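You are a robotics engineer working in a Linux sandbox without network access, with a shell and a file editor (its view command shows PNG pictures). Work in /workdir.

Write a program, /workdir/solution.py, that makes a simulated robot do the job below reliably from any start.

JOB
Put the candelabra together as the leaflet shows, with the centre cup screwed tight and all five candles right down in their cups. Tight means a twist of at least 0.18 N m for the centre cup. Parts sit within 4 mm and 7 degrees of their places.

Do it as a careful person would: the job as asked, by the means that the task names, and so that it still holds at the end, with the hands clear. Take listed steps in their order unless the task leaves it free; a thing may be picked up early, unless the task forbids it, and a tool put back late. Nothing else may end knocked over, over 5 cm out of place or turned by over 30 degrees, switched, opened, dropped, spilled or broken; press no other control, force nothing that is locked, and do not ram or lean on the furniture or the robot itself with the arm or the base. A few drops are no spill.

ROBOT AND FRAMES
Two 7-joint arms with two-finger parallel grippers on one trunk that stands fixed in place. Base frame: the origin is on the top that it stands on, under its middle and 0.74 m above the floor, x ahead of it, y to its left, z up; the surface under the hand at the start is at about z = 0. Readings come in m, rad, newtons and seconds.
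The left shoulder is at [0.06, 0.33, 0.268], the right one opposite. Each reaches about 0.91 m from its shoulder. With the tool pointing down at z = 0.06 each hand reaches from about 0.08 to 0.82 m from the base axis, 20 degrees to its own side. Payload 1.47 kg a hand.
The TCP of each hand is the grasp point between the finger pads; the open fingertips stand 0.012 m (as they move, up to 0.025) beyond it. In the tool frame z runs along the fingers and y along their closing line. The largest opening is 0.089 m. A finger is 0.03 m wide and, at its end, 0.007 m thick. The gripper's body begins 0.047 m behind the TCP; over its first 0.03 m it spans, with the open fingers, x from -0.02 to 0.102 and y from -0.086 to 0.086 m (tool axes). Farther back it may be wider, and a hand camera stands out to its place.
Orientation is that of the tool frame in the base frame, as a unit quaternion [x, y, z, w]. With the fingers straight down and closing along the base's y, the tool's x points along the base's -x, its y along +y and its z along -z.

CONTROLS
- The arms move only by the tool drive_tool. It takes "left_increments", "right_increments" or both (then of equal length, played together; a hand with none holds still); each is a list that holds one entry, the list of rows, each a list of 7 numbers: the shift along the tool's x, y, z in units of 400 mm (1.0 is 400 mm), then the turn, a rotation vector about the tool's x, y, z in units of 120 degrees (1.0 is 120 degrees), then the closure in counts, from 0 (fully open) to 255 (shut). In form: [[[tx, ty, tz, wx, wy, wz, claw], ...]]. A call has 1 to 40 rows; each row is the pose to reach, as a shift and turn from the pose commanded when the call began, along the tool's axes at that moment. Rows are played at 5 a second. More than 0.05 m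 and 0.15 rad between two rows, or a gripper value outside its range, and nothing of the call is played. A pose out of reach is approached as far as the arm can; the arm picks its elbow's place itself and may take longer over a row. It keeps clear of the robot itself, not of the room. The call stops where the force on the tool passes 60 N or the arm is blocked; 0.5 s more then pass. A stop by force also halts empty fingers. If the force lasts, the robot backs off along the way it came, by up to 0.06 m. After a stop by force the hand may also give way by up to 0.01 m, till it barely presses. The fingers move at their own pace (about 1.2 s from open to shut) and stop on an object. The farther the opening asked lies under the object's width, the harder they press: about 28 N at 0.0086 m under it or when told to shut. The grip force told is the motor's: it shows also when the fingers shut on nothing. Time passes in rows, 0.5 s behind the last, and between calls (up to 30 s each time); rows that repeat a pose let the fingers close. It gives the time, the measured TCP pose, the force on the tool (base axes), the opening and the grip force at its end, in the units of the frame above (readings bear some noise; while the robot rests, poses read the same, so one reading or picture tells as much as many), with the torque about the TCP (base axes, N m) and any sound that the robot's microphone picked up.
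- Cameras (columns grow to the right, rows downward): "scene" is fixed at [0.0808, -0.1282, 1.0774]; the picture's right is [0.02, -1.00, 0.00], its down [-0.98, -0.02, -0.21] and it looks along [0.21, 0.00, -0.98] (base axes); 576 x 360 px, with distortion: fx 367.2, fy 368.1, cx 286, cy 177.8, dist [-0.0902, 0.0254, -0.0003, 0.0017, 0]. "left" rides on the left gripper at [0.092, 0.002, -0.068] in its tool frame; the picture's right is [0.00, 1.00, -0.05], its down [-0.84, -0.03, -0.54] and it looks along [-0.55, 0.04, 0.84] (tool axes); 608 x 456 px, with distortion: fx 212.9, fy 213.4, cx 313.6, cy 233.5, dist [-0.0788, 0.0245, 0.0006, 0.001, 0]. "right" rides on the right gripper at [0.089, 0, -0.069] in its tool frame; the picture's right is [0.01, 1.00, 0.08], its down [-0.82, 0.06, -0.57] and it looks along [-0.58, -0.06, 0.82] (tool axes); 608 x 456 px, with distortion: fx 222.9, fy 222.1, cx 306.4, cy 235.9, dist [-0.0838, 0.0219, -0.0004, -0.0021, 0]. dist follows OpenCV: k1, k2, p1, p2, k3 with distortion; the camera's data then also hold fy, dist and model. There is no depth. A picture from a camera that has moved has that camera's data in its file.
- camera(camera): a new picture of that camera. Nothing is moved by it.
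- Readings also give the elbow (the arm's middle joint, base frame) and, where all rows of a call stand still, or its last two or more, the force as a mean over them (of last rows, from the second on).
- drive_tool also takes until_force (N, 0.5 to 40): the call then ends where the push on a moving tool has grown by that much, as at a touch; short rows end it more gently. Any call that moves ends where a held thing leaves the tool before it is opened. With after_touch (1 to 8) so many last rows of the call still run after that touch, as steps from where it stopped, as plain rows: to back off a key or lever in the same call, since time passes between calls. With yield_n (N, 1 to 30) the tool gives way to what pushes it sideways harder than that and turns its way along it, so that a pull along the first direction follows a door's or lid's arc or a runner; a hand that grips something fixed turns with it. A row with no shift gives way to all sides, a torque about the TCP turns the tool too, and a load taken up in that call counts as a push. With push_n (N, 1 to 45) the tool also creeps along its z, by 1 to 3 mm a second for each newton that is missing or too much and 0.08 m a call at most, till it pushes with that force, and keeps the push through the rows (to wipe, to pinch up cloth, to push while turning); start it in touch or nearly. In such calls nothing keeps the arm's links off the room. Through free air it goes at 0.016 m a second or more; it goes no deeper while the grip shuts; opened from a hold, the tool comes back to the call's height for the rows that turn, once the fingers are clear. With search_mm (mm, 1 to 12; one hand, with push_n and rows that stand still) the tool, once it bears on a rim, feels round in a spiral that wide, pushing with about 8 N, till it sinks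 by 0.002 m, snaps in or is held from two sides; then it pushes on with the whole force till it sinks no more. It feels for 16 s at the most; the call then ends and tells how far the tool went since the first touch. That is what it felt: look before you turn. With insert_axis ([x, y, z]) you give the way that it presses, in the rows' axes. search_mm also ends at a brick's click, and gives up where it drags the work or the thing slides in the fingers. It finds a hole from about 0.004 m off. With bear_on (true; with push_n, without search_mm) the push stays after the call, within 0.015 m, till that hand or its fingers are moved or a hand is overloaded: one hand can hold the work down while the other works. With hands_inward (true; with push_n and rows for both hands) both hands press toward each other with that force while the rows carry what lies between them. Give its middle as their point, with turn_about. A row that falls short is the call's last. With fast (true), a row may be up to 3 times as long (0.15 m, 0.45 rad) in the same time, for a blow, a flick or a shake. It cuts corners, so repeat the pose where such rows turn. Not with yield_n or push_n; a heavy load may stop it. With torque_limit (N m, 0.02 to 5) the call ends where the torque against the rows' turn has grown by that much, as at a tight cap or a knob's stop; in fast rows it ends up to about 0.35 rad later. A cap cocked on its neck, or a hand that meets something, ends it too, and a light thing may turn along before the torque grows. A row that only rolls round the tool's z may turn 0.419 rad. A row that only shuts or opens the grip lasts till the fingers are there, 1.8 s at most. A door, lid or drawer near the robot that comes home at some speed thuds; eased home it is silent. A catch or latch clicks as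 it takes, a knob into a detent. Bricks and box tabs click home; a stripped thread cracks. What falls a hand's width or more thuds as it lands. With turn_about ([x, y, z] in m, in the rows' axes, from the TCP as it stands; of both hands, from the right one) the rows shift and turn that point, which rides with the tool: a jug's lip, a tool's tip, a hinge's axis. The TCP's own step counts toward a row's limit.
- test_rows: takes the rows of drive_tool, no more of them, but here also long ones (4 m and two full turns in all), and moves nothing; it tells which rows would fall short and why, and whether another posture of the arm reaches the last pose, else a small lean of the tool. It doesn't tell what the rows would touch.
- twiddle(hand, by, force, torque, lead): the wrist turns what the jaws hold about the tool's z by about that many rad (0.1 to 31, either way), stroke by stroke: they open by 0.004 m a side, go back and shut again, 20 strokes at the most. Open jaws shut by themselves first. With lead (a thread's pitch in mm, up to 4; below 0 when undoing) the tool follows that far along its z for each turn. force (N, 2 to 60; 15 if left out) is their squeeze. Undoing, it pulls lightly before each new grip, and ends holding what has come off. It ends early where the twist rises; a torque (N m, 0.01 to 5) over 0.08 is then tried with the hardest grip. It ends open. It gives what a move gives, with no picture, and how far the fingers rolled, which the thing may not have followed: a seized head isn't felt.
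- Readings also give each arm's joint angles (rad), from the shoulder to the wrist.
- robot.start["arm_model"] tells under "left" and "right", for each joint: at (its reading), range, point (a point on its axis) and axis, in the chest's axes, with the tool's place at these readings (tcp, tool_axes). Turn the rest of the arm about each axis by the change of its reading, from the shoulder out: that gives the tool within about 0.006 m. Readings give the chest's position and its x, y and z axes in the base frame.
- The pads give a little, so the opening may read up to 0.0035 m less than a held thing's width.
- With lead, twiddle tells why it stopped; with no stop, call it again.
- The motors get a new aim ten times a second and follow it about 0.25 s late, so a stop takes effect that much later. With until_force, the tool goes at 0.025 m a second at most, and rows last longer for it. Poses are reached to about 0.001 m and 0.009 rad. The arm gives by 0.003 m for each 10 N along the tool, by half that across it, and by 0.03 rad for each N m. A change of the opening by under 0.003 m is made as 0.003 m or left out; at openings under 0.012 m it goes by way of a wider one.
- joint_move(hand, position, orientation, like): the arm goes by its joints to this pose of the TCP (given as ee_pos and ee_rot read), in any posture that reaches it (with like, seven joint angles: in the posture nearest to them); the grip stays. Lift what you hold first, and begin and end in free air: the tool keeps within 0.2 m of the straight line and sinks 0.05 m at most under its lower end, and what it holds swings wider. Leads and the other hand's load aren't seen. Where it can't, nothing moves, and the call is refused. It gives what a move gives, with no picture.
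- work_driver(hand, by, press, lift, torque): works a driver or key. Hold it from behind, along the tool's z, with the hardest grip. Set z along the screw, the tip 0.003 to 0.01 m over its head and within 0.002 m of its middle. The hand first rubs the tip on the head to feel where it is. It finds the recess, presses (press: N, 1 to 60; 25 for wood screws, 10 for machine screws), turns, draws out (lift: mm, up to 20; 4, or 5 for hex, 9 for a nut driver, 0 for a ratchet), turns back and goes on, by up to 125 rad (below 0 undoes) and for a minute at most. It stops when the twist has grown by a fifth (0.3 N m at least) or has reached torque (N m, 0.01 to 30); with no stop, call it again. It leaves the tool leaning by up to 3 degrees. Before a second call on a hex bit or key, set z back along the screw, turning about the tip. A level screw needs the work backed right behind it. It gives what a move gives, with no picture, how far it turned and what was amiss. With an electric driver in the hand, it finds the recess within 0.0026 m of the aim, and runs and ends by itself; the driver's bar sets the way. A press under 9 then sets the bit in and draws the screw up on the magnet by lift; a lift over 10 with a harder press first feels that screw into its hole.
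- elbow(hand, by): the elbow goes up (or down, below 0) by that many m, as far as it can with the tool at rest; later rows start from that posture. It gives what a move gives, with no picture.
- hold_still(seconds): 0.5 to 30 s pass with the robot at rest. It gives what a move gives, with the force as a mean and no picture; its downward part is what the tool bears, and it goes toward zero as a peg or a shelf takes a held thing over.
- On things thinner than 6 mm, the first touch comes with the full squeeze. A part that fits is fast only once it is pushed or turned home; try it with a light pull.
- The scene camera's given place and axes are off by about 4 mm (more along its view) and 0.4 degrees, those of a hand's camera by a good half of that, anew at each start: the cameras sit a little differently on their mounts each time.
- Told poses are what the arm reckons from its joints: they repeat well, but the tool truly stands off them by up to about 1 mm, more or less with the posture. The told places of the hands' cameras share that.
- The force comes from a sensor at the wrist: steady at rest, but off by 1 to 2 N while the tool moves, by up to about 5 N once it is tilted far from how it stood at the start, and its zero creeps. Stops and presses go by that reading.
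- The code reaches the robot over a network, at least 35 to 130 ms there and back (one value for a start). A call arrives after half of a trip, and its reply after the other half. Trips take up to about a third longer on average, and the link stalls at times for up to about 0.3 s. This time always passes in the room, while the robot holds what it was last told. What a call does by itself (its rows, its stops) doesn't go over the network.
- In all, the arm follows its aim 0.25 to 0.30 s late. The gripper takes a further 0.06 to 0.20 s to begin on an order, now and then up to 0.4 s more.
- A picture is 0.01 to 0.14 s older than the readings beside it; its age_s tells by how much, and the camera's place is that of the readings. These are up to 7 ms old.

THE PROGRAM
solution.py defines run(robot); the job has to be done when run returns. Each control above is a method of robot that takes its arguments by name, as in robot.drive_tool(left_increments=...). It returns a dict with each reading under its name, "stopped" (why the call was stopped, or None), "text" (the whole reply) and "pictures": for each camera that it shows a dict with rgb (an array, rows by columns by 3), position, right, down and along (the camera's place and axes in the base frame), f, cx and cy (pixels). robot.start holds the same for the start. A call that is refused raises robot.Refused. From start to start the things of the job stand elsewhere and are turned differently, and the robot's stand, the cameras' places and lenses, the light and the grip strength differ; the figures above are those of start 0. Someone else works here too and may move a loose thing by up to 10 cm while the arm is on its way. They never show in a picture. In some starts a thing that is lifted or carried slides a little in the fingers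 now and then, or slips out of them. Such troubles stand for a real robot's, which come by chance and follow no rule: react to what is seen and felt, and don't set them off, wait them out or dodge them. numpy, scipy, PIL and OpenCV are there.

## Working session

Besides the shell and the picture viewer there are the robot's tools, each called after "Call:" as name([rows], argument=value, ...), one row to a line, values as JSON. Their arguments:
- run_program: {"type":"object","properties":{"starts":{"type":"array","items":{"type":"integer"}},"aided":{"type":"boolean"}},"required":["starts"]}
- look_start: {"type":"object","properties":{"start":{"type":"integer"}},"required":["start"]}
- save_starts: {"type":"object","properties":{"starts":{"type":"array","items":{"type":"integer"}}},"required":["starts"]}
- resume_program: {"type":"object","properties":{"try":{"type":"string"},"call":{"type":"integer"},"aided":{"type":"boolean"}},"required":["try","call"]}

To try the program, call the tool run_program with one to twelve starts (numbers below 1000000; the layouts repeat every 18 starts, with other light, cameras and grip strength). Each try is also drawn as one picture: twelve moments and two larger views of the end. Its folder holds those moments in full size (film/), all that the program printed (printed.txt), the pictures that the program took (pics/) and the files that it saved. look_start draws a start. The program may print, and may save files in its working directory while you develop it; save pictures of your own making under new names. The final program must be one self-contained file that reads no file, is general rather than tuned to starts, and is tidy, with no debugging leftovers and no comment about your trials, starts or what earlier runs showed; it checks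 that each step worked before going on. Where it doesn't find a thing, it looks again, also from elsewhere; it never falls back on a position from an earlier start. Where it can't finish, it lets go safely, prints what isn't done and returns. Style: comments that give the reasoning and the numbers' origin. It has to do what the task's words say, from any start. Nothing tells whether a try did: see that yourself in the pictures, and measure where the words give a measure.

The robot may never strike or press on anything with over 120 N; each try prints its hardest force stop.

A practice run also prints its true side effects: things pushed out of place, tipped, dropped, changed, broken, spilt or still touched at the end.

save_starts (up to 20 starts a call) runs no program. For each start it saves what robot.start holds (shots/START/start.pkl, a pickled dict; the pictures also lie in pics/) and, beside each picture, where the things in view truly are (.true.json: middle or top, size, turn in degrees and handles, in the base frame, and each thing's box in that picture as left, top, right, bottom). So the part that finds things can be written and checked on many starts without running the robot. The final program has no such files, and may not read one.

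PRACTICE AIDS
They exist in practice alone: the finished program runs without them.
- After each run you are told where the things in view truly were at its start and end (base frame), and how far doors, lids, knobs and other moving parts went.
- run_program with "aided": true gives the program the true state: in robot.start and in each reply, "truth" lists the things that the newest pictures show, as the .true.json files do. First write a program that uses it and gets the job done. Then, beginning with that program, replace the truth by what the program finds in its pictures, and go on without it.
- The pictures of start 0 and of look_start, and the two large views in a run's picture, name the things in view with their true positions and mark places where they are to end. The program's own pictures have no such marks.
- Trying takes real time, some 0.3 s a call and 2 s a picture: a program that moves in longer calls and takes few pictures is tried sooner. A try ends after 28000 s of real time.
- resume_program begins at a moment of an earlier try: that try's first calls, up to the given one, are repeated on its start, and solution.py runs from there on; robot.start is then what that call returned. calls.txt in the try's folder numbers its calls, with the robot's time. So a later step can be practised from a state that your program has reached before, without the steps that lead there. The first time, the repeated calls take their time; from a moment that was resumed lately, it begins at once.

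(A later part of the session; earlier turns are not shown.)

```bash
cd /workdir && wc -l src/*.py dev/*.py && cat src/p1_shapes.py src/p2_edges.py
```

```text
   213 src/p1_shapes.py
   236 src/p2_edges.py
   368 src/p3_room.py
   138 src/p4_find.py
   218 src/p5_look.py
   201 src/p6_handle.py
   268 src/p7_job.py
    95 dev/base0.py
    11 dev/cal1.py
    49 dev/cal2.py
     8 dev/edit.py
    74 dev/lib.py
    99 dev/log.py
    11 dev/lowers.py
    17 dev/resume.py
    17 dev/test_find.py
    11 dev/tight.py
    29 dev/util.py
  2063 total
"""Assemble the candelabra with two arms and their hand cameras."""
import contextlib
import copy
import itertools
from functools import cached_property

import cv2
import numpy as np
from scipy import ndimage
from scipy.spatial import ConvexHull, cKDTree
from scipy.spatial.transform import Rotation

MM = 0.001
DEG = np.pi / 180
X, Y, Z = np.eye(3)
inv = np.linalg.inv


# ---------------------------------------------------------------------------
# Poses: 4 x 4 matrices, or stacks of them
# ---------------------------------------------------------------------------

def norm(v):
    return np.linalg.norm(v, axis=-1)


def unit(v):
    return v / (norm(v)[..., None] + 1e-12)


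def wrap(angle, period=2 * np.pi):
    return (angle + period / 2) % period - period / 2


def heading(v):
    return np.arctan2(v[..., 1], v[..., 0])


def shift(v):
    v = np.asarray(v, float)
    pose = np.tile(np.eye(4), v.shape[:-1] + (1, 1))
    pose[..., :3, 3] = v
    return pose


def turn(axis, angle=1.0):
    vector = np.asarray(angle, float)[..., None] * axis
    pose = shift(0 * vector)
    pose[..., :3, :3] = Rotation.from_rotvec(vector.reshape(-1, 3)).as_matrix().reshape(vector.shape + (3,))
    return pose


def place(pose):
    return pose[..., :3, 3]


def rotvec(pose):
    return Rotation.from_matrix(pose[..., :3, :3]).as_rotvec()


def carry(pose, points):
    """Points given in the frame of a pose, seen from outside."""
    return points @ np.swapaxes(pose[..., :3, :3], -1, -2) + (place(pose)[:, None] if pose.ndim == 3 else place(pose))


def about(point, motion):
    """The motion with its turn made about this point."""
    return shift(point) @ motion @ shift(-point)


def lattice(*axes):
    return np.stack(np.meshgrid(*axes, indexing="ij"), -1).reshape(-1, len(axes))


def span(reach, step):
    """Steps to both sides of zero."""
    count = round(reach / step)
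    return np.arange(-count, count + 1) * step


# ---------------------------------------------------------------------------
# Shapes of the parts, in mm. A body is a pair: its edge elements (point,
# tangent, the normals of the two faces that meet there) and a test for inside.
# ---------------------------------------------------------------------------

PITCH = 1.5  # mm between edge elements, some 3 px at working distance
FACETS = 48  # such a polygon lies within 0.2 % of its circle


def stations(a, b):
    count = max(1, round(norm(b - a) / PITCH))
    return a + (b - a) * (np.arange(count)[:, None] + 0.5) / count


def elements(*columns):
    return np.stack(np.broadcast_arrays(*columns), -2).reshape(-1, 4, 3)


def spun(vectors, axis, count, phase=0.0):
    """Copies of the vectors, evenly spread round the axis."""
    return carry(turn(axis, (np.arange(count) + phase) * 2 * np.pi / count), np.atleast_2d(vectors))


def sleeve(points, tangent, normal, axis):
    """Lengthwise elements of a round face; the two that the view grazes form its outline."""
    return elements(spun(points, axis, FACETS), spun(tangent, axis, FACETS),
                    spun(normal, axis, FACETS, -0.5), spun(normal, axis, FACETS, 0.5))


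def turned(profile, x=0.0):
    """A body of revolution about the upright through x. Its (radius, height) corners run up the outside."""
    corners = np.array([(r, 0, z) for r, z in profile], float)
    following = np.roll(corners, -1, 0)
    normals = np.cross(Y, unit(following - corners))
    edges = []
    for a, b, before, after in zip(corners, following, np.roll(normals, 1, 0), normals):
        if a[0] > 0:
            edges.append(elements(*(spun(v, Z, round(2 * np.pi * a[0] / PITCH)) for v in (a, Y, before, after))))
        if a[0] + b[0] > 0 and abs(b[2] - a[2]) > PITCH:
            edges.append(sleeve(stations(a, b), unit(b - a), after, Z))
    edges = np.concatenate(edges)
    edges[:, 0, 0] += x
    section = np.zeros((2000, 3000), np.uint8)  # at 0.1 mm
    cv2.fillPoly(section, [np.round(np.array(profile) * 10).astype(np.int32)], 1)
    return edges, lambda px, py, pz: section[(pz * 10).astype(int), (np.hypot(px - x, py) * 10).astype(int)] > 0


def tube(path, radius):
    """A round rod along (x, z) corners."""
    corners = np.array([(x, 0, z) for x, z in path], float)
    edges, core = [], []
    for a, b in zip(corners, corners[1:]):
        core.append(stations(a, b))
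        edges.append(sleeve(core[-1] - a + radius * Y, unit(b - a), Y, unit(b - a)))
        edges[-1][:, 0] += a
    core = cKDTree(np.concatenate(core)[:, ::2])
    return np.concatenate(edges), lambda px, py, pz: (
        np.hypot(core.query(np.stack(np.broadcast_arrays(px, pz), -1))[0], py) < radius)


def square(side, bottom, top, hole=False):
    """A square post, or a square hole, round the z axis."""
    edges, sign = [], -1 if hole else 1
    for out, along in ((X, Y), (Y, -X), (-X, -Y), (-Y, X)):
        a, b = (out - along) * side / 2, (out + along) * side / 2
        edges += [elements(stations(a + top * Z, b + top * Z), along, Z, sign * out),
                  elements(stations(a + bottom * Z, b + bottom * Z), along, sign * Z, sign * out),
                  elements(stations(b + bottom * Z, b + top * Z), Z, sign * out, sign * along)]
    return np.concatenate(edges), lambda px, py, pz: (
        (np.maximum(abs(px), abs(py)) < side / 2) & (pz > bottom) & (pz < top))


class Shape:
    """A part's form in metres, with its origin in the middle of its underside and z up."""

    def __init__(self, name, colour, bodies, hole=None):
        self.name, self.colour = name, colour
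        edges = np.concatenate([body[0] for body in bodies + [hole] if body])
        low, high = np.floor(edges[:, 0].min(0)), np.ceil(edges[:, 0].max(0))
        cells = np.ix_(*(np.arange(a, b) + 0.5 for a, b in zip(low, high)))
        solid = np.any([inside(*cells) for _, inside in bodies], axis=0)
        self.solid = np.pad(solid & ~hole[1](*cells) if hole else solid, 1)
        self.low, self.high = low * MM, high * MM
        self.middle, self.radius = (self.low + self.high) / 2, norm(self.high - self.low) / 2
        self.points, self.tangents, self.normals = edges[:, 0] * MM, edges[:, 1], edges[:, 2:]
        self.crease = (edges[:, 2] * edges[:, 3]).sum(1) < np.cos(35 * DEG)
        skin = np.argwhere(self.solid & ~ndimage.binary_erosion(self.solid))
        self.cloud = (skin[np.unique(skin // 5, axis=0, return_index=True)[1]] - 0.5) * MM + self.low

    def blocks(self, points, eye):
        """Which sight lines from the points to the eye pass through the part (all in its own frame)."""
        enter, leave = cross_box(points, eye, self.low, self.high)
        hit = enter < leave
        steps = enter[hit, None] + (leave - enter)[hit, None] * np.linspace(0, 1, round(self.high[2] / (1.5 * MM)) + 20)
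        probes = points[hit, None] + steps[..., None] * (eye - points[hit])[:, None]
        cells = ((probes - self.low) / MM + 1).astype(int)
        hit[hit] = self.solid[cells[..., 0], cells[..., 1], cells[..., 2]].any(1)
        return hit


def cross_box(points, eye, low, high):
    """Shares of the way from each point to the eye at which it enters and leaves a box."""
    a, b = (low - points) / (eye - points + 1e-12), (high - points) / (eye - points + 1e-12)
    return np.minimum(a, b).max(-1).clip(0, None), np.maximum(a, b).min(-1).clip(None, 1)


# The profiles were traced from close side views of the parts, rectified to scale.
SOCKET = [(0, 0), (14, 0), (16, 2.4), (9, 7), (9, 11), (19, 15.8), (19, 17.8), (14.1, 17.8), (14.1, 42), (12.1, 42),
          (10.8, 40.4), (10.8, 22), (0, 22)]


def branch(name, arm):
    """A hub with a square hole and a candle socket on each side, arm mm from its middle."""
    bend = [(15, 8), (0.28 * arm, 8), (0.43 * arm, 23), (0.51 * arm, 25), (0.59 * arm, 23), (0.74 * arm, 8), (arm - 9, 8)]
    bodies = [turned([(0, 0), (15, 0), (16, 1), (16, 15), (15, 16), (0, 16)])]
    for side in (-1, 1):
        bodies += [turned(SOCKET, side * arm), tube([(side * x, z) for x, z in bend], 4.5)]
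    return Shape(name, "silver", bodies, square(12.6, 0, 16, hole=True))


LONG, SHORT = branch("long branch", 115), branch("short branch", 85)
FOOT = Shape("foot", "silver", [
    turned([(0, 0), (60, 0), (60, 5), (47, 14), (19, 27), (11, 40), (16, 46), (10, 56), (12, 72), (9, 86), (16, 90),
            (16, 95), (0, 95)]),
    square(11.3, 95, 148.5), turned([(0, 148), (3.8, 148), (3.8, 161), (0, 161)])])
BEAD = Shape("bead", "gold", [turned([
    (9.6, 0), (13, 0), (16.3, 3), (17.9, 7), (18.5, 11), (17.9, 15), (16.3, 19), (13, 22), (9.6, 22), (8.7, 21),
    (8.7, 1)])])
CUP = Shape("centre cup", "silver", [turned([
    (4, 0), (12, 0), (12, 14), (17, 18), (17, 23), (14, 26), (14, 46), (12, 46), (10.8, 44.4), (10.8, 26), (0, 26),
    (0, 16), (4, 16)])])
PAN = Shape("drip pan", "gold", [turned([(14.8, 0), (23, 0), (28, 4.5), (28, 10.7), (24.8, 10.7), (22, 3.7), (14.8, 3.7)])])
CANDLE = Shape("candle", "red", [turned([(0, 0), (10.5, 0), (10.5, 88), (3, 100), (0, 100)])])


# ---------------------------------------------------------------------------
# The hand, as boxes in the tool frame
# ---------------------------------------------------------------------------

WIDEST = 0.0888


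def fingertip(opening):
    """How far the fingertips stand beyond the TCP: they swing on 55 mm links."""
    return np.sqrt(0.055 ** 2 - (opening / 2 - 0.009) ** 2) - 0.0297


def hand_boxes(opening):
    """Low and high corners; the first six boxes are the fingers."""
    half, tip = opening / 2, fingertip(opening)
    finger = np.array([[(-0.016, half, tip - 0.036), (0.016, half + 0.012, tip)],
                       [(-0.016, half - 0.003, tip - 0.05), (0.016, half + 0.024, tip - 0.036)],
                       [(-0.016, half - 0.003, -0.09), (0.016, half + 0.04, tip - 0.05)]])
    body = [[(-0.029, -0.052, -0.15), (0.029, 0.052, -0.047)],
            [(-0.04, -0.045, -0.29), (0.04, 0.045, -0.14)],  # wrist
            [(0.07, -0.016, -0.1), (0.112, 0.016, -0.06)],  # camera
            [(0.03, -0.006, -0.13), (0.08, 0.006, -0.085)],  # its bracket
            [(-0.055, -0.016, -0.12), (-0.03, 0.016, -0.084)]]  # the box on the hand's back
    return np.concatenate([finger, np.sort(finger * (1, -1, 1), axis=1), body])


# ---------------------------------------------------------------------------
# Pictures, and fitting the shapes to their edges. Polished metal takes any
# colour from its surroundings, so places are measured by edges alone.
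# ---------------------------------------------------------------------------

class Thing:
    def __init__(self, shape, pose):
        self.shape, self.pose = shape, pose

    @property
    def middle(self):
        return carry(self.pose, self.shape.middle)

    @property
    def cloud(self):
        return carry(self.pose, self.shape.cloud)


class Mount:
    """How a camera truly sits against its told pose."""

    def __init__(self):
        self.error = np.eye(4)


def sample(image, pixels):
    count = pixels.size // 2
    sheet = np.resize(pixels.astype(np.float32), (count // 512 + 1, 512, 2))  # OpenCV takes at most 32767 rows
    values = cv2.remap(image, sheet, None, cv2.INTER_LINEAR).reshape(sheet.size // 2, -1)
    return values[:count].reshape(pixels.shape[:-1] + image.shape[2:])


class View:
    def __init__(self, picture, mount, tool=None, opening=WIDEST):
        self.rgb = np.ascontiguousarray(picture["rgb"], np.uint8)
        self.mount, self.tool, self.opening = mount, tool, opening
        self.told = shift(picture["position"])
        axes = np.transpose([picture["right"], picture["down"], picture["along"]])
        self.told[:3, :3] = Rotation.from_matrix(axes).as_matrix()
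        self.focal = np.array([picture["f"], picture.get("fy", picture["f"])])
        self.centre = np.array([picture["cx"], picture["cy"]])
        self.dist = np.array(picture.get("dist", np.zeros(5)), float)
        self.size = np.array(self.rgb.shape[1::-1])
        self.focus, self.scope = np.zeros(3), np.inf
        self.load = None  # the thing that the hand held when it took the picture

    def near(self, point, reach):
        """The same picture, in which only the edges near a point count."""
        view = copy.copy(self)
        view.focus, view.scope = point, reach
        return view

    @property
    def pose(self):
        return self.told @ self.mount.error

    @property
    def eye(self):
        return place(self.pose)

    def project(self, points):
        return self.pixels(carry(inv(self.pose), points))

    def pixels(self, local):
        x, y = np.moveaxis(local[..., :2] / local[..., 2:].clip(1e-3, None), -1, 0)
        k1, k2, p1, p2, k3 = self.dist
        # Beyond the picture's corner the lens formula would fold back.
        rr = np.minimum(x * x + y * y, 1.5 * ((self.centre / self.focal) ** 2).sum())
        bulge = 1 + rr * (k1 + rr * (k2 + rr * k3)) + 2 * (p1 * y + p2 * x).clip(-0.1, 0.1)
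        return np.stack([x * bulge + p2 * rr, y * bulge + p1 * rr], -1) * self.focal + self.centre

    def slopes(self, points):
        """Pixels that each point moves for a metre along x, y and z."""
        return (self.project(points[:, None] + 1e-5 * np.eye(3)) - self.project(points)[:, None]) / 1e-5

    def frames(self, pixels, margin=4):
        return ((pixels > margin) & (pixels < self.size - 1 - margin)).all(-1)

    def shows(self, points):
        """Which points are in a hand's picture and not behind its fingers."""
        boxes, back = hand_boxes(self.opening)[:7, :, None], inv(self.tool)
        enter, leave = cross_box(carry(back, points), carry(back, self.eye), boxes[:, 0] - MM, boxes[:, 1] + MM)
        return self.frames(self.project(points)) & (enter >= leave).all(0)

    def outline(self, group, others=()):
        """Points and tangents of those edges of a group of things that this camera can see."""
        found = []
        for thing in group:
            shape = thing.shape
            sight = unit(carry(inv(thing.pose), self.eye) - shape.points)[:, None]
            facing = (shape.normals * sight).sum(-1)
            # Silver shows a line, too, where what it mirrors changes from the cloth to the room.
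            rising = (2 * facing[..., None] * shape.normals - sight) @ thing.pose[2, :3] > -0.15
            tone = (facing > 0) * (1 + rising * (shape.colour == "silver"))
            shown = (tone[:, 0] != tone[:, 1]) | (shape.crease & (tone[:, 0] > 0))
            # Sight lines start a cell off the surface, else the part would hide its own edges.
            proud = shape.points[shown] + 1.2 * MM * unit(shape.normals[shown].sum(1))
            found.append((carry(thing.pose, shape.points[shown]), shape.tangents[shown] @ thing.pose[:3, :3].T,
                          carry(thing.pose, proud)))
        points, tangents, proud = map(np.concatenate, zip(*found))
        seen = self.shows(points) & (norm(points - self.focus) < self.scope)
        for thing in {*group, *others, self.load} - {None}:
            back = inv(thing.pose)
            seen[seen] = ~thing.shape.blocks(carry(back, proud[seen]), carry(back, self.eye))
        return points[seen], tangents[seen]

    def across(self, points, tangents):
        """Unit normals of edges in the picture."""
        return unit((self.slopes(points) * tangents[..., None]).sum(1))[:, ::-1] * (1, -1)

    @cached_property
    def grain(self):
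        """Per pixel the doubled angle of the edge there as a vector: of length 1 on a clear edge, 0 on cloth."""
        image = cv2.GaussianBlur(np.log(self.rgb.astype(np.float32) + 25), (0, 0), 0.7)
        gx, gy = (cv2.Sobel(image, -1, *order, scale=1 / 8) for order in ((1, 0), (0, 1)))
        power = (gx * gx + gy * gy).sum(2)
        noise = 8 * np.median(power) + 2e-4
        return np.dstack([(gx * gx - gy * gy).sum(2), 2 * (gx * gy).sum(2)]) / (power + noise)[..., None]

    @cached_property
    def tints(self):
        """Per pixel the logs of red over green, of green over blue, and of green."""
        red, green, blue = np.moveaxis(np.log(cv2.GaussianBlur(self.rgb.astype(np.float32), (0, 0), 1.2) + 4), 2, 0)
        return np.dstack([red - green, green - blue, green])

    @cached_property
    def cloth(self):
        """Where the picture shows bare cloth: wide, smooth, and green against the rest of this picture."""
        redness, yellowness, brightness = np.moveaxis(self.tints, 2, 0)
        smooth = norm(cv2.GaussianBlur(self.grain, (0, 0), 1)) < 0.3
        greenest = np.percentile(redness[smooth], 10)
        sure = smooth & (redness < greenest + 0.05)
        # Sheen greys the cloth, hence the loose bound; a greenish wall is brighter or yellower.
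        like = (smooth & (redness < greenest / 2 + 0.1) & (brightness < np.median(brightness[sure]) + 0.6)
                & (yellowness < np.median(yellowness[sure]) + 0.2))
        patches = ndimage.label(ndimage.binary_opening(like, np.ones((3, 3))))[0]
        return (np.bincount(patches.ravel())[patches] > like.size / 100) & (patches > 0)

    def find_edges(self, pixels, normals, reach):
        """The likeliest edge within reach pixels along each normal, and its weight."""
        steps = span(reach + 1.5, 0.5)
        along = normals[:, None, ::-1] * (1, -1)
        image = cv2.GaussianBlur(self.rgb.astype(np.float32), (0, 0), 0.6)
        line = sum(sample(image, pixels[:, None] + steps[:, None] * normals[:, None] + side * along) for side in (-1, 0, 1)) / 3
        rise = norm(line[:, 2:] - line[:, :-2])
        before, here, after = rise[:, :-2], rise[:, 1:-1], rise[:, 2:]
        offsets = steps[2:-2] + 0.25 * (before - after) / np.minimum(before - 2 * here + after, -1e-6)
        contrast = here / (norm(line[:, 2:-2]) + 40)
        strength = (here >= before) * (here >= after) * contrast ** 2 / (contrast ** 2 + 0.05 ** 2)
        best = np.arange(len(pixels)), (strength * contrast ** 0.3 * np.exp(-(offsets / reach) ** 2)).argmax(1)
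        return pixels + offsets[best].clip(-reach - 1, reach + 1)[:, None] * normals, strength[best]


def agreement(group, views, motions=np.eye(4)[None], others=(), blur=0.0, most=250):
    """For each motion of the group, how well its edges lie on like edges of the pictures: 0 by chance, 1 at best."""
    total, count = np.zeros(len(motions)), np.zeros(len(motions))
    for view in views:
        points, tangents = view.outline(group, others)
        stride = len(points) // most + 1
        points, tangents = points[::stride], tangents[::stride]
        if len(points) < 10:
            continue
        moved = carry(motions, points)
        pixels = view.project(moved)
        tx, ty = np.moveaxis(unit(view.project(carry(motions, points + 1e-4 * tangents)) - pixels), -1, 0)
        grain = sample(cv2.GaussianBlur(view.grain, (0, 0), blur) if blur else view.grain, pixels)
        total += (grain[..., 0] * (ty * ty - tx * tx) - grain[..., 1] * 2 * tx * ty).sum(1)
        count += len(points)
    return total / np.maximum(count, 30)


def refine(group, views, slack, others=(), frame=None, mount=None, reaches=(4, 2.5, 1.5, 1.5)):
    """Move a group rigidly onto the pictures' edges by robust least squares.

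    slack is how far it may be off: three shifts and three turns in the given frame (by default upright,
    at its middle). With a mount, that camera's error is solved for as well.
    """
    frame = shift(group[0].middle) if frame is None else frame
    slack = np.r_[slack, np.array([3 * MM] * 3 + [0.3 * DEG] * 3) * bool(mount)] + 1e-9
    moved = np.zeros(12)
    for reach in reaches:
        rows, gaps, weights = [], [], []
        for view in views:
            points, tangents = view.outline(group, others)
            if len(points) == 0:
                continue
            pixels, normals = view.project(points), view.across(points, tangents)
            edges, weight = view.find_edges(pixels, normals, reach)
            pull = (view.slopes(points) * normals[:, None]).sum(-1)
            twists = [np.hstack([pull @ f[:3, :3], np.cross(points - place(f), pull) @ f[:3, :3]]) for f in (frame, view.pose)]
            rows.append(np.hstack([twists[0], -twists[1] * (view.mount is mount)]) * slack)
            gaps.append(((edges - pixels) * normals).sum(1))
            weights.append(weight)
        if not rows:
            return
        rows, gaps, weights = map(np.concatenate, (rows, gaps, weights))
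        step = np.zeros(12)
        for scale in (0.8, 0.5, 0.35, 0.35):
            weighted = rows.T * weights / (1 + ((gaps - rows @ step) / (scale * reach)) ** 2)
            step = np.linalg.solve(weighted @ rows + np.eye(12), weighted @ gaps - moved)
        moved += step
        step = step * slack
        motion = frame @ shift(step[:3]) @ turn(step[3:6]) @ inv(frame)
        frame = shift(carry(motion, place(frame)) - place(frame)) @ frame
        for thing in group:
            thing.pose = motion @ thing.pose
        if mount:
            mount.error = mount.error @ shift(step[6:9]) @ turn(step[9:])
```

```bash
cd /workdir && cat src/p3_room.py
```

```text
# ---------------------------------------------------------------------------
# The table and what stands on it
# ---------------------------------------------------------------------------

class Table:
    """Wherever a camera has seen cloth, the sight line is free. All else counts as taken."""

    CELL = 0.01
    TALLEST = 0.28  # the leaflet, at 0.265, is the tallest thing on the table

    def __init__(self):
        self.level = -0.005  # midway in the range that the robot's stand allows, till it is felt
        self.xs, self.ys = 0.35 + span(0.75, self.CELL), span(1.0, self.CELL)  # all that the arms reach
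        self.cells = lattice(self.xs, self.ys, [0.0])
        self.heights = np.full(len(self.cells), self.TALLEST)
        self.edges = None

    def carve(self, view):
        for height in np.arange(0, self.TALLEST - 0.01, 0.02):
            open_cells = np.flatnonzero(self.heights > height)
            pixels = view.project(self.cells[open_cells] + (self.level + height) * Z)
            framed = view.frames(pixels)
            column, row = pixels[framed].round().astype(int).T
            self.heights[open_cells[framed][view.cloth[row, column] > 0]] = height
        bare = ndimage.binary_opening((self.heights == 0).reshape(len(self.xs), -1), np.ones((4, 4)))
        self.edges = ConvexHull(self.cells[bare.ravel(), :2]).equations

    def inset(self, points):
        """How far points lie within the table's outline. Any side may be a wall, but for those behind the robot."""
        beyond = points[..., :2] @ self.edges[:, :2].T + self.edges[:, 2]
        return -np.where((self.edges[:, 0] < -0.3) & (points[..., 2:3] > self.TALLEST), -1, beyond).max(-1)

    def height_at(self, point):
        return self.heights[norm((self.cells - point)[:, :2]).argmin()]

    def claim(self, thing):
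        """Take a recognised part off the map; from now on its own shape stands for it."""
        # A standing candle has its block, 24 mm high, for up to 45 mm round it.
        in_block = thing.shape is CANDLE and thing.pose[2, 2] > 0.9
        close = np.flatnonzero(norm((self.cells - thing.middle)[:, :2]) < 0.2)
        close = close[cKDTree(thing.cloud[:, :2]).query(self.cells[close, :2])[0] < (0.045 if in_block else 0.025)]
        self.heights[close] = np.minimum(self.heights[close], 0.024 * in_block)

    def clutter(self):
        """Surface points of all that the map holds."""
        heights = self.heights * (self.inset(self.cells) > 0)
        lowest = ndimage.minimum_filter(heights.reshape(len(self.xs), -1), 3).ravel()
        layers = [self.cells[(lowest < z) & (z < heights)] + z * Z for z in np.arange(0.01, self.TALLEST, 0.02)]
        return np.concatenate(layers + [(self.cells + heights[:, None] * Z)[heights > 0]]) + self.level * Z


# ---------------------------------------------------------------------------
# The arms
# ---------------------------------------------------------------------------

DOWN = turn(Y, np.pi)
ROW_SHIFT, ROW_TURN = 0.02, 0.1  # an easy pace, at 5 rows a second


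class Trouble(Exception):
    """A step did not work out."""


class NoWay(Trouble):
    """A move was not made, so nothing has been disturbed."""


class Hopeless(Exception):
    """Trying again is of no use."""


def pinch(gap, margin):
    """A cost that is 0 with the margin kept and 1 at touch."""
    return (1 - gap / margin).clip(0, None) ** 2


TOO_RISKY = 1.3  # for a sum of such costs


def box_gap(points, boxes):
    """Each point's distance from the nearest box; below zero inside."""
    beyond = np.maximum(boxes[:, None, 0] - points, points - boxes[:, None, 1])
    return (norm(beyond.clip(0, None)) + beyond.max(-1).clip(None, 0)).min(0)


def straight(start, goal, step):
    """Poses a row apart, from start (left out) to goal."""
    move = inv(start) @ goal
    rows = int(max(norm(place(move)) / step, norm(rotvec(move)) / ROW_TURN)) + 1
    shares = np.arange(1, rows + 1) / rows
    return start @ shift(shares[:, None] * place(move)) @ turn(rotvec(move), shares)


def legs(a, b, step):
    """Joint angles from a (left out) to b; the last joint has a short lever and may go thrice as far."""
    return np.linspace(a, b, int(np.ceil((abs(b - a) / (1, 1, 1, 1, 1, 1, 3)).max() / step)) + 1)[1:]


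class Arm:
    def __init__(self, robot, name):
        self.robot, self.name, self.reading = robot, name, robot.start
        model, chest = robot.start["arm_model"][name], shift(robot.start["chest position"])
        chest[:3, :3] = np.transpose(robot.start["chest axes"])
        self.rest, self.range = np.array(model["at"]), np.array(model["range"])
        self.pivots, self.axes = carry(chest, np.array(model["point"])), unit(np.array(model["axis"]) @ chest[:3, :3].T)
        self.rest_tool = shift(model["tcp"])
        self.rest_tool[:3, :3] = np.transpose(model["tool_axes"])
        self.rest_tool = chest @ self.rest_tool
        self.shoulder = self.pivots[0]
        self.mount = Mount()
        self.aim, self.claw = self.pose, 0
        # The thing in the hand, its pose in the tool frame, and the opening at which it was taken.
        self.held, self.grip, self.width = None, None, 0.0
        self.first_view = self.look()
        self.eye = carry(inv(self.pose), self.first_view.eye)

    def read(self, what):
        return np.array(self.reading[f"{self.name}_{what}"], float)

    @property
    def pose(self):
        return shift(self.read("ee_pos")) @ turn(Rotation.from_quat(self.read("ee_rot")).as_rotvec())

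    @property
    def opening(self):
        return float(self.read("opening"))

    def look(self):
        picture = self.robot.camera(camera=self.name)["pictures"][self.name]
        return View(picture, self.mount, self.pose, self.opening)

    def chain(self, angles):
        """Tool poses, joint pivots and joint axes for rows of joint angles."""
        pose, pivots, axes = shift(0 * angles[:, :3]), [], []
        for pivot, axis, angle in zip(self.pivots, self.axes, (angles - self.rest).T):
            pivots.append(pose[:, :3, :3] @ pivot + place(pose))
            axes.append(pose[:, :3, :3] @ axis)
            pose = pose @ about(pivot, turn(axis, angle))
        return pose @ self.rest_tool, np.stack(pivots, 1), np.stack(axes, 1)

    def solve(self, poses):
        """Joint angles for tool poses with the elbow up (third joint at 0), and by how much they miss."""
        bearing = heading(place(poses) - 0.25 * poses[:, :3, 2] - self.shoulder)
        side = np.sign(self.axes[0, 2])  # the arms mirror each other
        angles = np.tile([0, 0, 0, 1.2, 0, 1.2, 0.0], (len(poses), 1))
        angles[:, 0] = side * bearing
        angles[:, 6] = side * (bearing - heading(poses[:, :3, 1]) - np.pi / 2)
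        for _ in range(14):
            tool, pivots, axes = self.chain(angles)
            error = np.hstack([place(poses) - place(tool), 0.3 * rotvec(poses @ inv(tool))])
            jacobian = np.dstack([np.cross(axes, place(tool)[:, None] - pivots), 0.3 * axes])
            jacobian[:, 2] = 0
            step = (jacobian @ np.linalg.solve(jacobian.swapaxes(1, 2) @ jacobian + 1e-4 * np.eye(6), error[..., None]))[..., 0]
            angles += step / np.maximum(1, abs(step).max(1, keepdims=True) / 0.4)
        return wrap(angles), norm(error)

    def balls(self, angles):
        """The arm as spheres (x, y, z, radius): upper arm and elbow, forearm and wrist, hand, camera."""
        tool, pivots, _ = self.chain(angles)
        shoulder, elbow, wrist, flange = pivots[:, 0], pivots[:, 3], pivots[:, 5], pivots[:, 6]
        eye = tool[:, :3, :3] @ self.eye + place(tool)
        spheres = [(a + share * (b - a), radius) for a, b, sizes in (
            (shoulder, elbow, {0: 0.11, 0.35: 0.08, 0.7: 0.09, 1: 0.11}),
            (elbow, wrist, {0.25: 0.08, 0.5: 0.06, 0.75: 0.06, 1: 0.07}),
            (flange, place(tool), {-0.6: 0.06, 0: 0.06, 0.5: 0.08, 0.9: 0.05})) for share, radius in sizes.items()]
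        return np.stack([np.c_[centre, np.full(len(angles), radius)] for centre, radius in spheres + [(eye, 0.035)]], 1)

    def note(self, reading, aim=None):
        """Take in a reply. Tells why the arm stopped early, or None."""
        self.reading = reading
        # Rows count from the commanded pose, which the motors follow in steps of 1 mm and 0.5 degrees.
        # Keeping track of it avoids adding up these roundings.
        self.aim = self.pose if aim is None or self.miss(aim) > 4 * MM else aim
        if self.held:
            self.held.pose = self.pose @ self.grip
            if self.opening < self.width - 3 * MM:
                lost, self.held = self.held, None
                raise Trouble(f"the {lost.shape.name} slipped out of the {self.name} hand")
        return reading["stopped"]

    def miss(self, goal):
        """How far the tool is from a pose; a turn counts as at 0.1 m from the TCP."""
        error = inv(self.pose) @ goal
        return np.maximum(norm(place(error)), 0.1 * norm(rotvec(error)))

    def drive(self, poses, **options):
        moves = inv(self.aim) @ poses
        rows = np.c_[place(moves) / 0.4, rotvec(moves) / (120 * DEG), np.full(len(moves), self.claw)]
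        return self.note(self.robot.drive_tool(**{f"{self.name}_increments": [rows.tolist()]}, **options), poses[-1])

    def move(self, goal):
        if self.drive(np.concatenate([straight(self.aim, goal, ROW_SHIFT), [goal]])) or self.miss(goal) > 0.01:
            raise Trouble(f"the {self.name} hand was held up")

    def feel(self, goal, force, step=4 * MM):
        """Move toward a pose till the push has grown by so many newtons. Tells whether it did."""
        start, way = self.aim, place(goal) - place(self.aim)
        if not self.drive(straight(start, goal, max(step, norm(way) / 39)), until_force=force):
            return False
        self.aim = shift(unit(way) * (unit(way) @ (place(self.pose) - place(goal)))) @ goal
        return True

    def press(self, force, seconds, **options):
        """Push along the tool with that force, following whatever gives way."""
        self.drive(np.array([self.aim] * round(5 * seconds)), push_n=force, **options)
        self.aim = self.pose

    def swing(self, goal, angles):
        try:
            reply = self.robot.joint_move(hand=self.name, position=place(goal).tolist(), like=angles.tolist(),
                                          orientation=Rotation.from_matrix(goal[:3, :3]).as_quat().tolist())
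        except self.robot.Refused as refusal:
            raise NoWay(f"the {self.name} arm refused a move: {refusal}") from refusal
        if self.note(reply, goal):
            raise Trouble(f"the {self.name} arm did not get there: {reply['stopped']}")

    def open_to(self, opening):
        self.claw = int(np.clip(255 * (1 - opening / WIDEST), 0, 255))
        self.drive(np.array([self.aim] * 2))


class Planner:
    """Moves the arms clear of the table, the things on it and each other."""

    def __init__(self, robot):
        self.robot, self.table, self.things = robot, Table(), []
        self.arms = [Arm(robot, name) for name in ("left", "right")]
        for view in [View(robot.start["pictures"]["scene"], Mount())] + [arm.first_view for arm in self.arms]:
            self.table.carve(view)

    def other(self, arm):
        return self.arms[arm is self.arms[0]]

    def obstacles(self, skip=()):
        return np.concatenate([self.table.clutter()] + [thing.cloud for thing in self.things if thing not in skip])

    def judge(self, arm, opening, points, alone=False):
        """A function that gives the risk of tool poses: 0 is easy, from 1 on something touches or is out of reach.

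        points are the obstacles on the table. alone leaves out the hand's load and the other arm, which will make room.
        """
        bodies = [(np.eye(4), hand_boxes(opening))]
        if arm.held and not alone:
            bodies.append((arm.grip, np.array([[arm.held.shape.low, arm.held.shape.high]])))
        corners = np.concatenate([carry(frame, lattice(*box.T)) for frame, boxes in bodies for box in boxes])
        tree = cKDTree(points)
        # The camera pole at the origin and the arms' columns are higher than the table's map.
        balls = [(0, 0, z, 0.05) for z in np.arange(0.05, 0.9, 0.05)]
        balls += [(*a.shoulder[:2], z, 0.065) for a in self.arms for z in np.arange(0.05, 0.3, 0.05)]
        rival = self.other(arm).balls(self.other(arm).read("joint angles")[None])[0]
        balls = np.vstack([balls, rival[:1] if alone else rival])

        def gap(pose, spots):
            return np.min([box_gap(carry(inv(pose @ frame), spots), boxes) for frame, boxes in bodies], axis=0)

        def risk(poses, angles=None):
            angles, miss = arm.solve(poses) if angles is None else (angles, 0)
            # Near a joint's end the elbow swings out; a stretched elbow or straight wrist is singular.
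            spare = np.minimum(angles - arm.range[:, 0], arm.range[:, 1] - angles)
            cost = (pinch(spare, 0.45).sum(1) + pinch(2.75 - angles[:, 3], 0.4) + pinch(angles[:, 5] - 0.1, 0.4)
                    + pinch(2.2 - abs(angles[:, 4]), 0.7) + np.minimum(miss / MM, 10))
            links, outer = arm.balls(angles)[:, 2:9], carry(poses, corners)
            cost += pinch((norm(links[:, :, None, :3] - balls[:, :3]) - links[..., 3:] - balls[:, 3])[:, 2:].min((1, 2)), 0.03)
            cost += pinch((tree.query(links[..., :3], distance_upper_bound=0.15)[0] - links[..., 3])[:, 2:].min(1), 0.03)
            cost += pinch((self.table.inset(links) - links[..., 3]).min(1) + 0.02, 0.04)
            cost += pinch(self.table.inset(outer).min(1) + 0.01, 0.04) + pinch(outer[..., 2].min(1) - self.table.level, 1.5 * MM)
            for index in np.flatnonzero(cost < 5):
                pose = poses[index]
                near = points[((points > outer[index].min(0) - 0.02) & (points < outer[index].max(0) + 0.02)).all(1)]
                cost[index] += pinch(gap(pose, near).min(initial=1), 0.02)
                cost[index] += pinch((gap(pose, balls[:, :3]) - balls[:, 3]).min(), 0.03)
            return cost

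        return risk

    def routes(self, arm, goal):
        """Ways to a goal as lists of joint angles, the plainest and lowest first."""
        ends = np.array([arm.pose, goal])
        now, end = arm.read("joint angles"), arm.solve(ends)[0][1]
        floors = [0] + [z for z in (0.17, 0.23, 0.29, 0.35, 0.42) if z > ends[:, 2, 3].min()]
        # A detour rolls the hand at one spot of the way only, drawn in toward the shoulder and away from walls.
        for detour, floor in itertools.product([None, *lattice((0.5, 0, 1), (0, 0.1, 0.2))], floors):
            lifts = (floor - ends[:, 2, 3]).clip(0, None)
            corners, miss = arm.solve(shift(lifts[:, None] * Z) @ ends)
            a, b = np.where(lifts[:, None] > 0, corners, [now, end])
            route = [now, a, b, end]
            if detour is not None:
                spot = arm.chain((a + detour[0] * (b - a))[None])[0]
                via, miss = arm.solve(shift(detour[1] * unit((arm.shoulder - place(spot)) * (1, 1, 0))) @ spot)
                route[2:2] = np.r_[via[0, :6], a[6]], np.r_[via[0, :6], b[6]]
            if miss.max() < MM:
                yield route

    def travel(self, arm, goal, yielding=False):
        """Long moves go by the joints: along rows the arm would swing its elbow out as the hand turns."""
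        if not yielding:
            self.make_room(arm, goal)
        risk = self.judge(arm, arm.opening, self.obstacles([arm.held]))
        best, least = None, 1
        for route in self.routes(arm, goal):
            angles = np.concatenate([route[:1]] + [legs(a, b, 0.06) for a, b in zip(route, route[1:])])
            risks = risk(arm.chain(angles)[0], angles)
            # A tight start or goal is no fault of the way; what counts is a risk that rises in between.
            worst = (risks - np.maximum(np.minimum.accumulate(risks), np.minimum.accumulate(risks[::-1])[::-1])).max()
            if worst < least - 0.05 and risks[-1] < TOO_RISKY:
                best, least = route, worst
            if least < 0.1:
                break
        if best is None:
            raise NoWay(f"no free way for the {arm.name} hand")
        for angles in np.concatenate([legs(a, b, 1.0) for a, b in zip(best, best[1:])])[:-1]:
            arm.swing(arm.chain(angles[None])[0][0], angles)
        arm.swing(goal, best[-1])

    def make_room(self, arm, goal):
        """Take the other arm away from this one's way to a goal."""
        ways = [np.linspace(*arm.solve(shift(rise * Z) @ np.array([arm.pose, goal]))[0], 6) for rise in (0, 0.15)]
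        self.park(self.other(arm), arm.balls(np.concatenate(ways)).reshape(-1, 4))

    def park(self, arm, busy):
        """If an arm is near these spheres, draw it in, high up by its shoulder."""
        def crowding(angles):
            balls = arm.balls(angles)[:, 2:, None]
            return pinch((norm(balls[..., :3] - busy[:, :3]) - balls[..., 3] - busy[:, 3]).min((1, 2)), 0.25)

        now = crowding(arm.read("joint angles")[None])[0]
        if now < 0.3:
            return
        outward = np.sign(arm.shoulder[1]) * np.arange(-40, 121, 20) * DEG  # never behind the camera pole
        bearing, radius, height, roll = lattice(outward, (0.23, 0.32), (0.34, 0.48, 0.62), span(1.6, 1.6)).T
        spots = (shift(arm.shoulder * (1, 1, 0)) @ turn(Z, bearing) @ shift(np.c_[radius, 0 * radius, height])
                 @ turn(Z, np.pi + roll) @ DOWN)
        crowded, risk = crowding(arm.solve(spots)[0]), self.judge(arm, arm.opening, self.obstacles())(spots)
        cost = crowded + risk + 0.3 * height + 0.1 * arm.miss(spots)
        for index in np.argsort(cost)[:12]:
            if risk[index] < 0.7 and crowded[index] < 0.8 * now:
                with contextlib.suppress(NoWay):
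                    self.travel(arm, spots[index], yielding=True)
                    return

    def look_at(self, point, distance, arms=None, bearing=None):
        """A picture of a point from above, by the hand that gets there best; None if neither does.

        With a bearing the camera stands 25 degrees off the vertical to that side.
        """
        yaw, lean, slant = lattice(np.arange(12) * 30 * DEG, (0, 20 * DEG), (15 * DEG, 25 * DEG, 35 * DEG)).T
        # The fingers hide what lies more than 40 degrees from the tool's axis.
        rays = np.c_[-np.sin(slant), 0 * slant, np.cos(slant)]
        poses = shift(point) @ turn(Z, yaw) @ turn(Y, lean) @ DOWN
        sight = -(poses[:, :3, :3] @ rays[..., None])[..., 0]
        wanted = Z if bearing is None else (turn(Z, bearing) @ turn(Y, 25 * DEG))[:3, 2]
        options = []
        for arm in arms or [arm for arm in self.arms if not arm.held]:
            spots = poses @ shift(-distance * rays - arm.eye)
            risk = self.judge(arm, WIDEST, self.obstacles(), alone=True)(spots)
            cost = risk + 0.5 * norm(sight - wanted) + 0.2 * abs(slant - 25 * DEG) + 0.2 * arm.miss(spots)
            options += [(cost[i], arm, spots[i]) for i in np.argsort(cost)[:2] if risk[i] < 0.7]
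        for _, arm, spot in sorted(options, key=lambda option: option[0]):
            with contextlib.suppress(NoWay):
                self.travel(arm, spot)
                if arm.claw:
                    arm.open_to(WIDEST)
                view = arm.look()
                self.table.carve(view)
                return view
        return None
```

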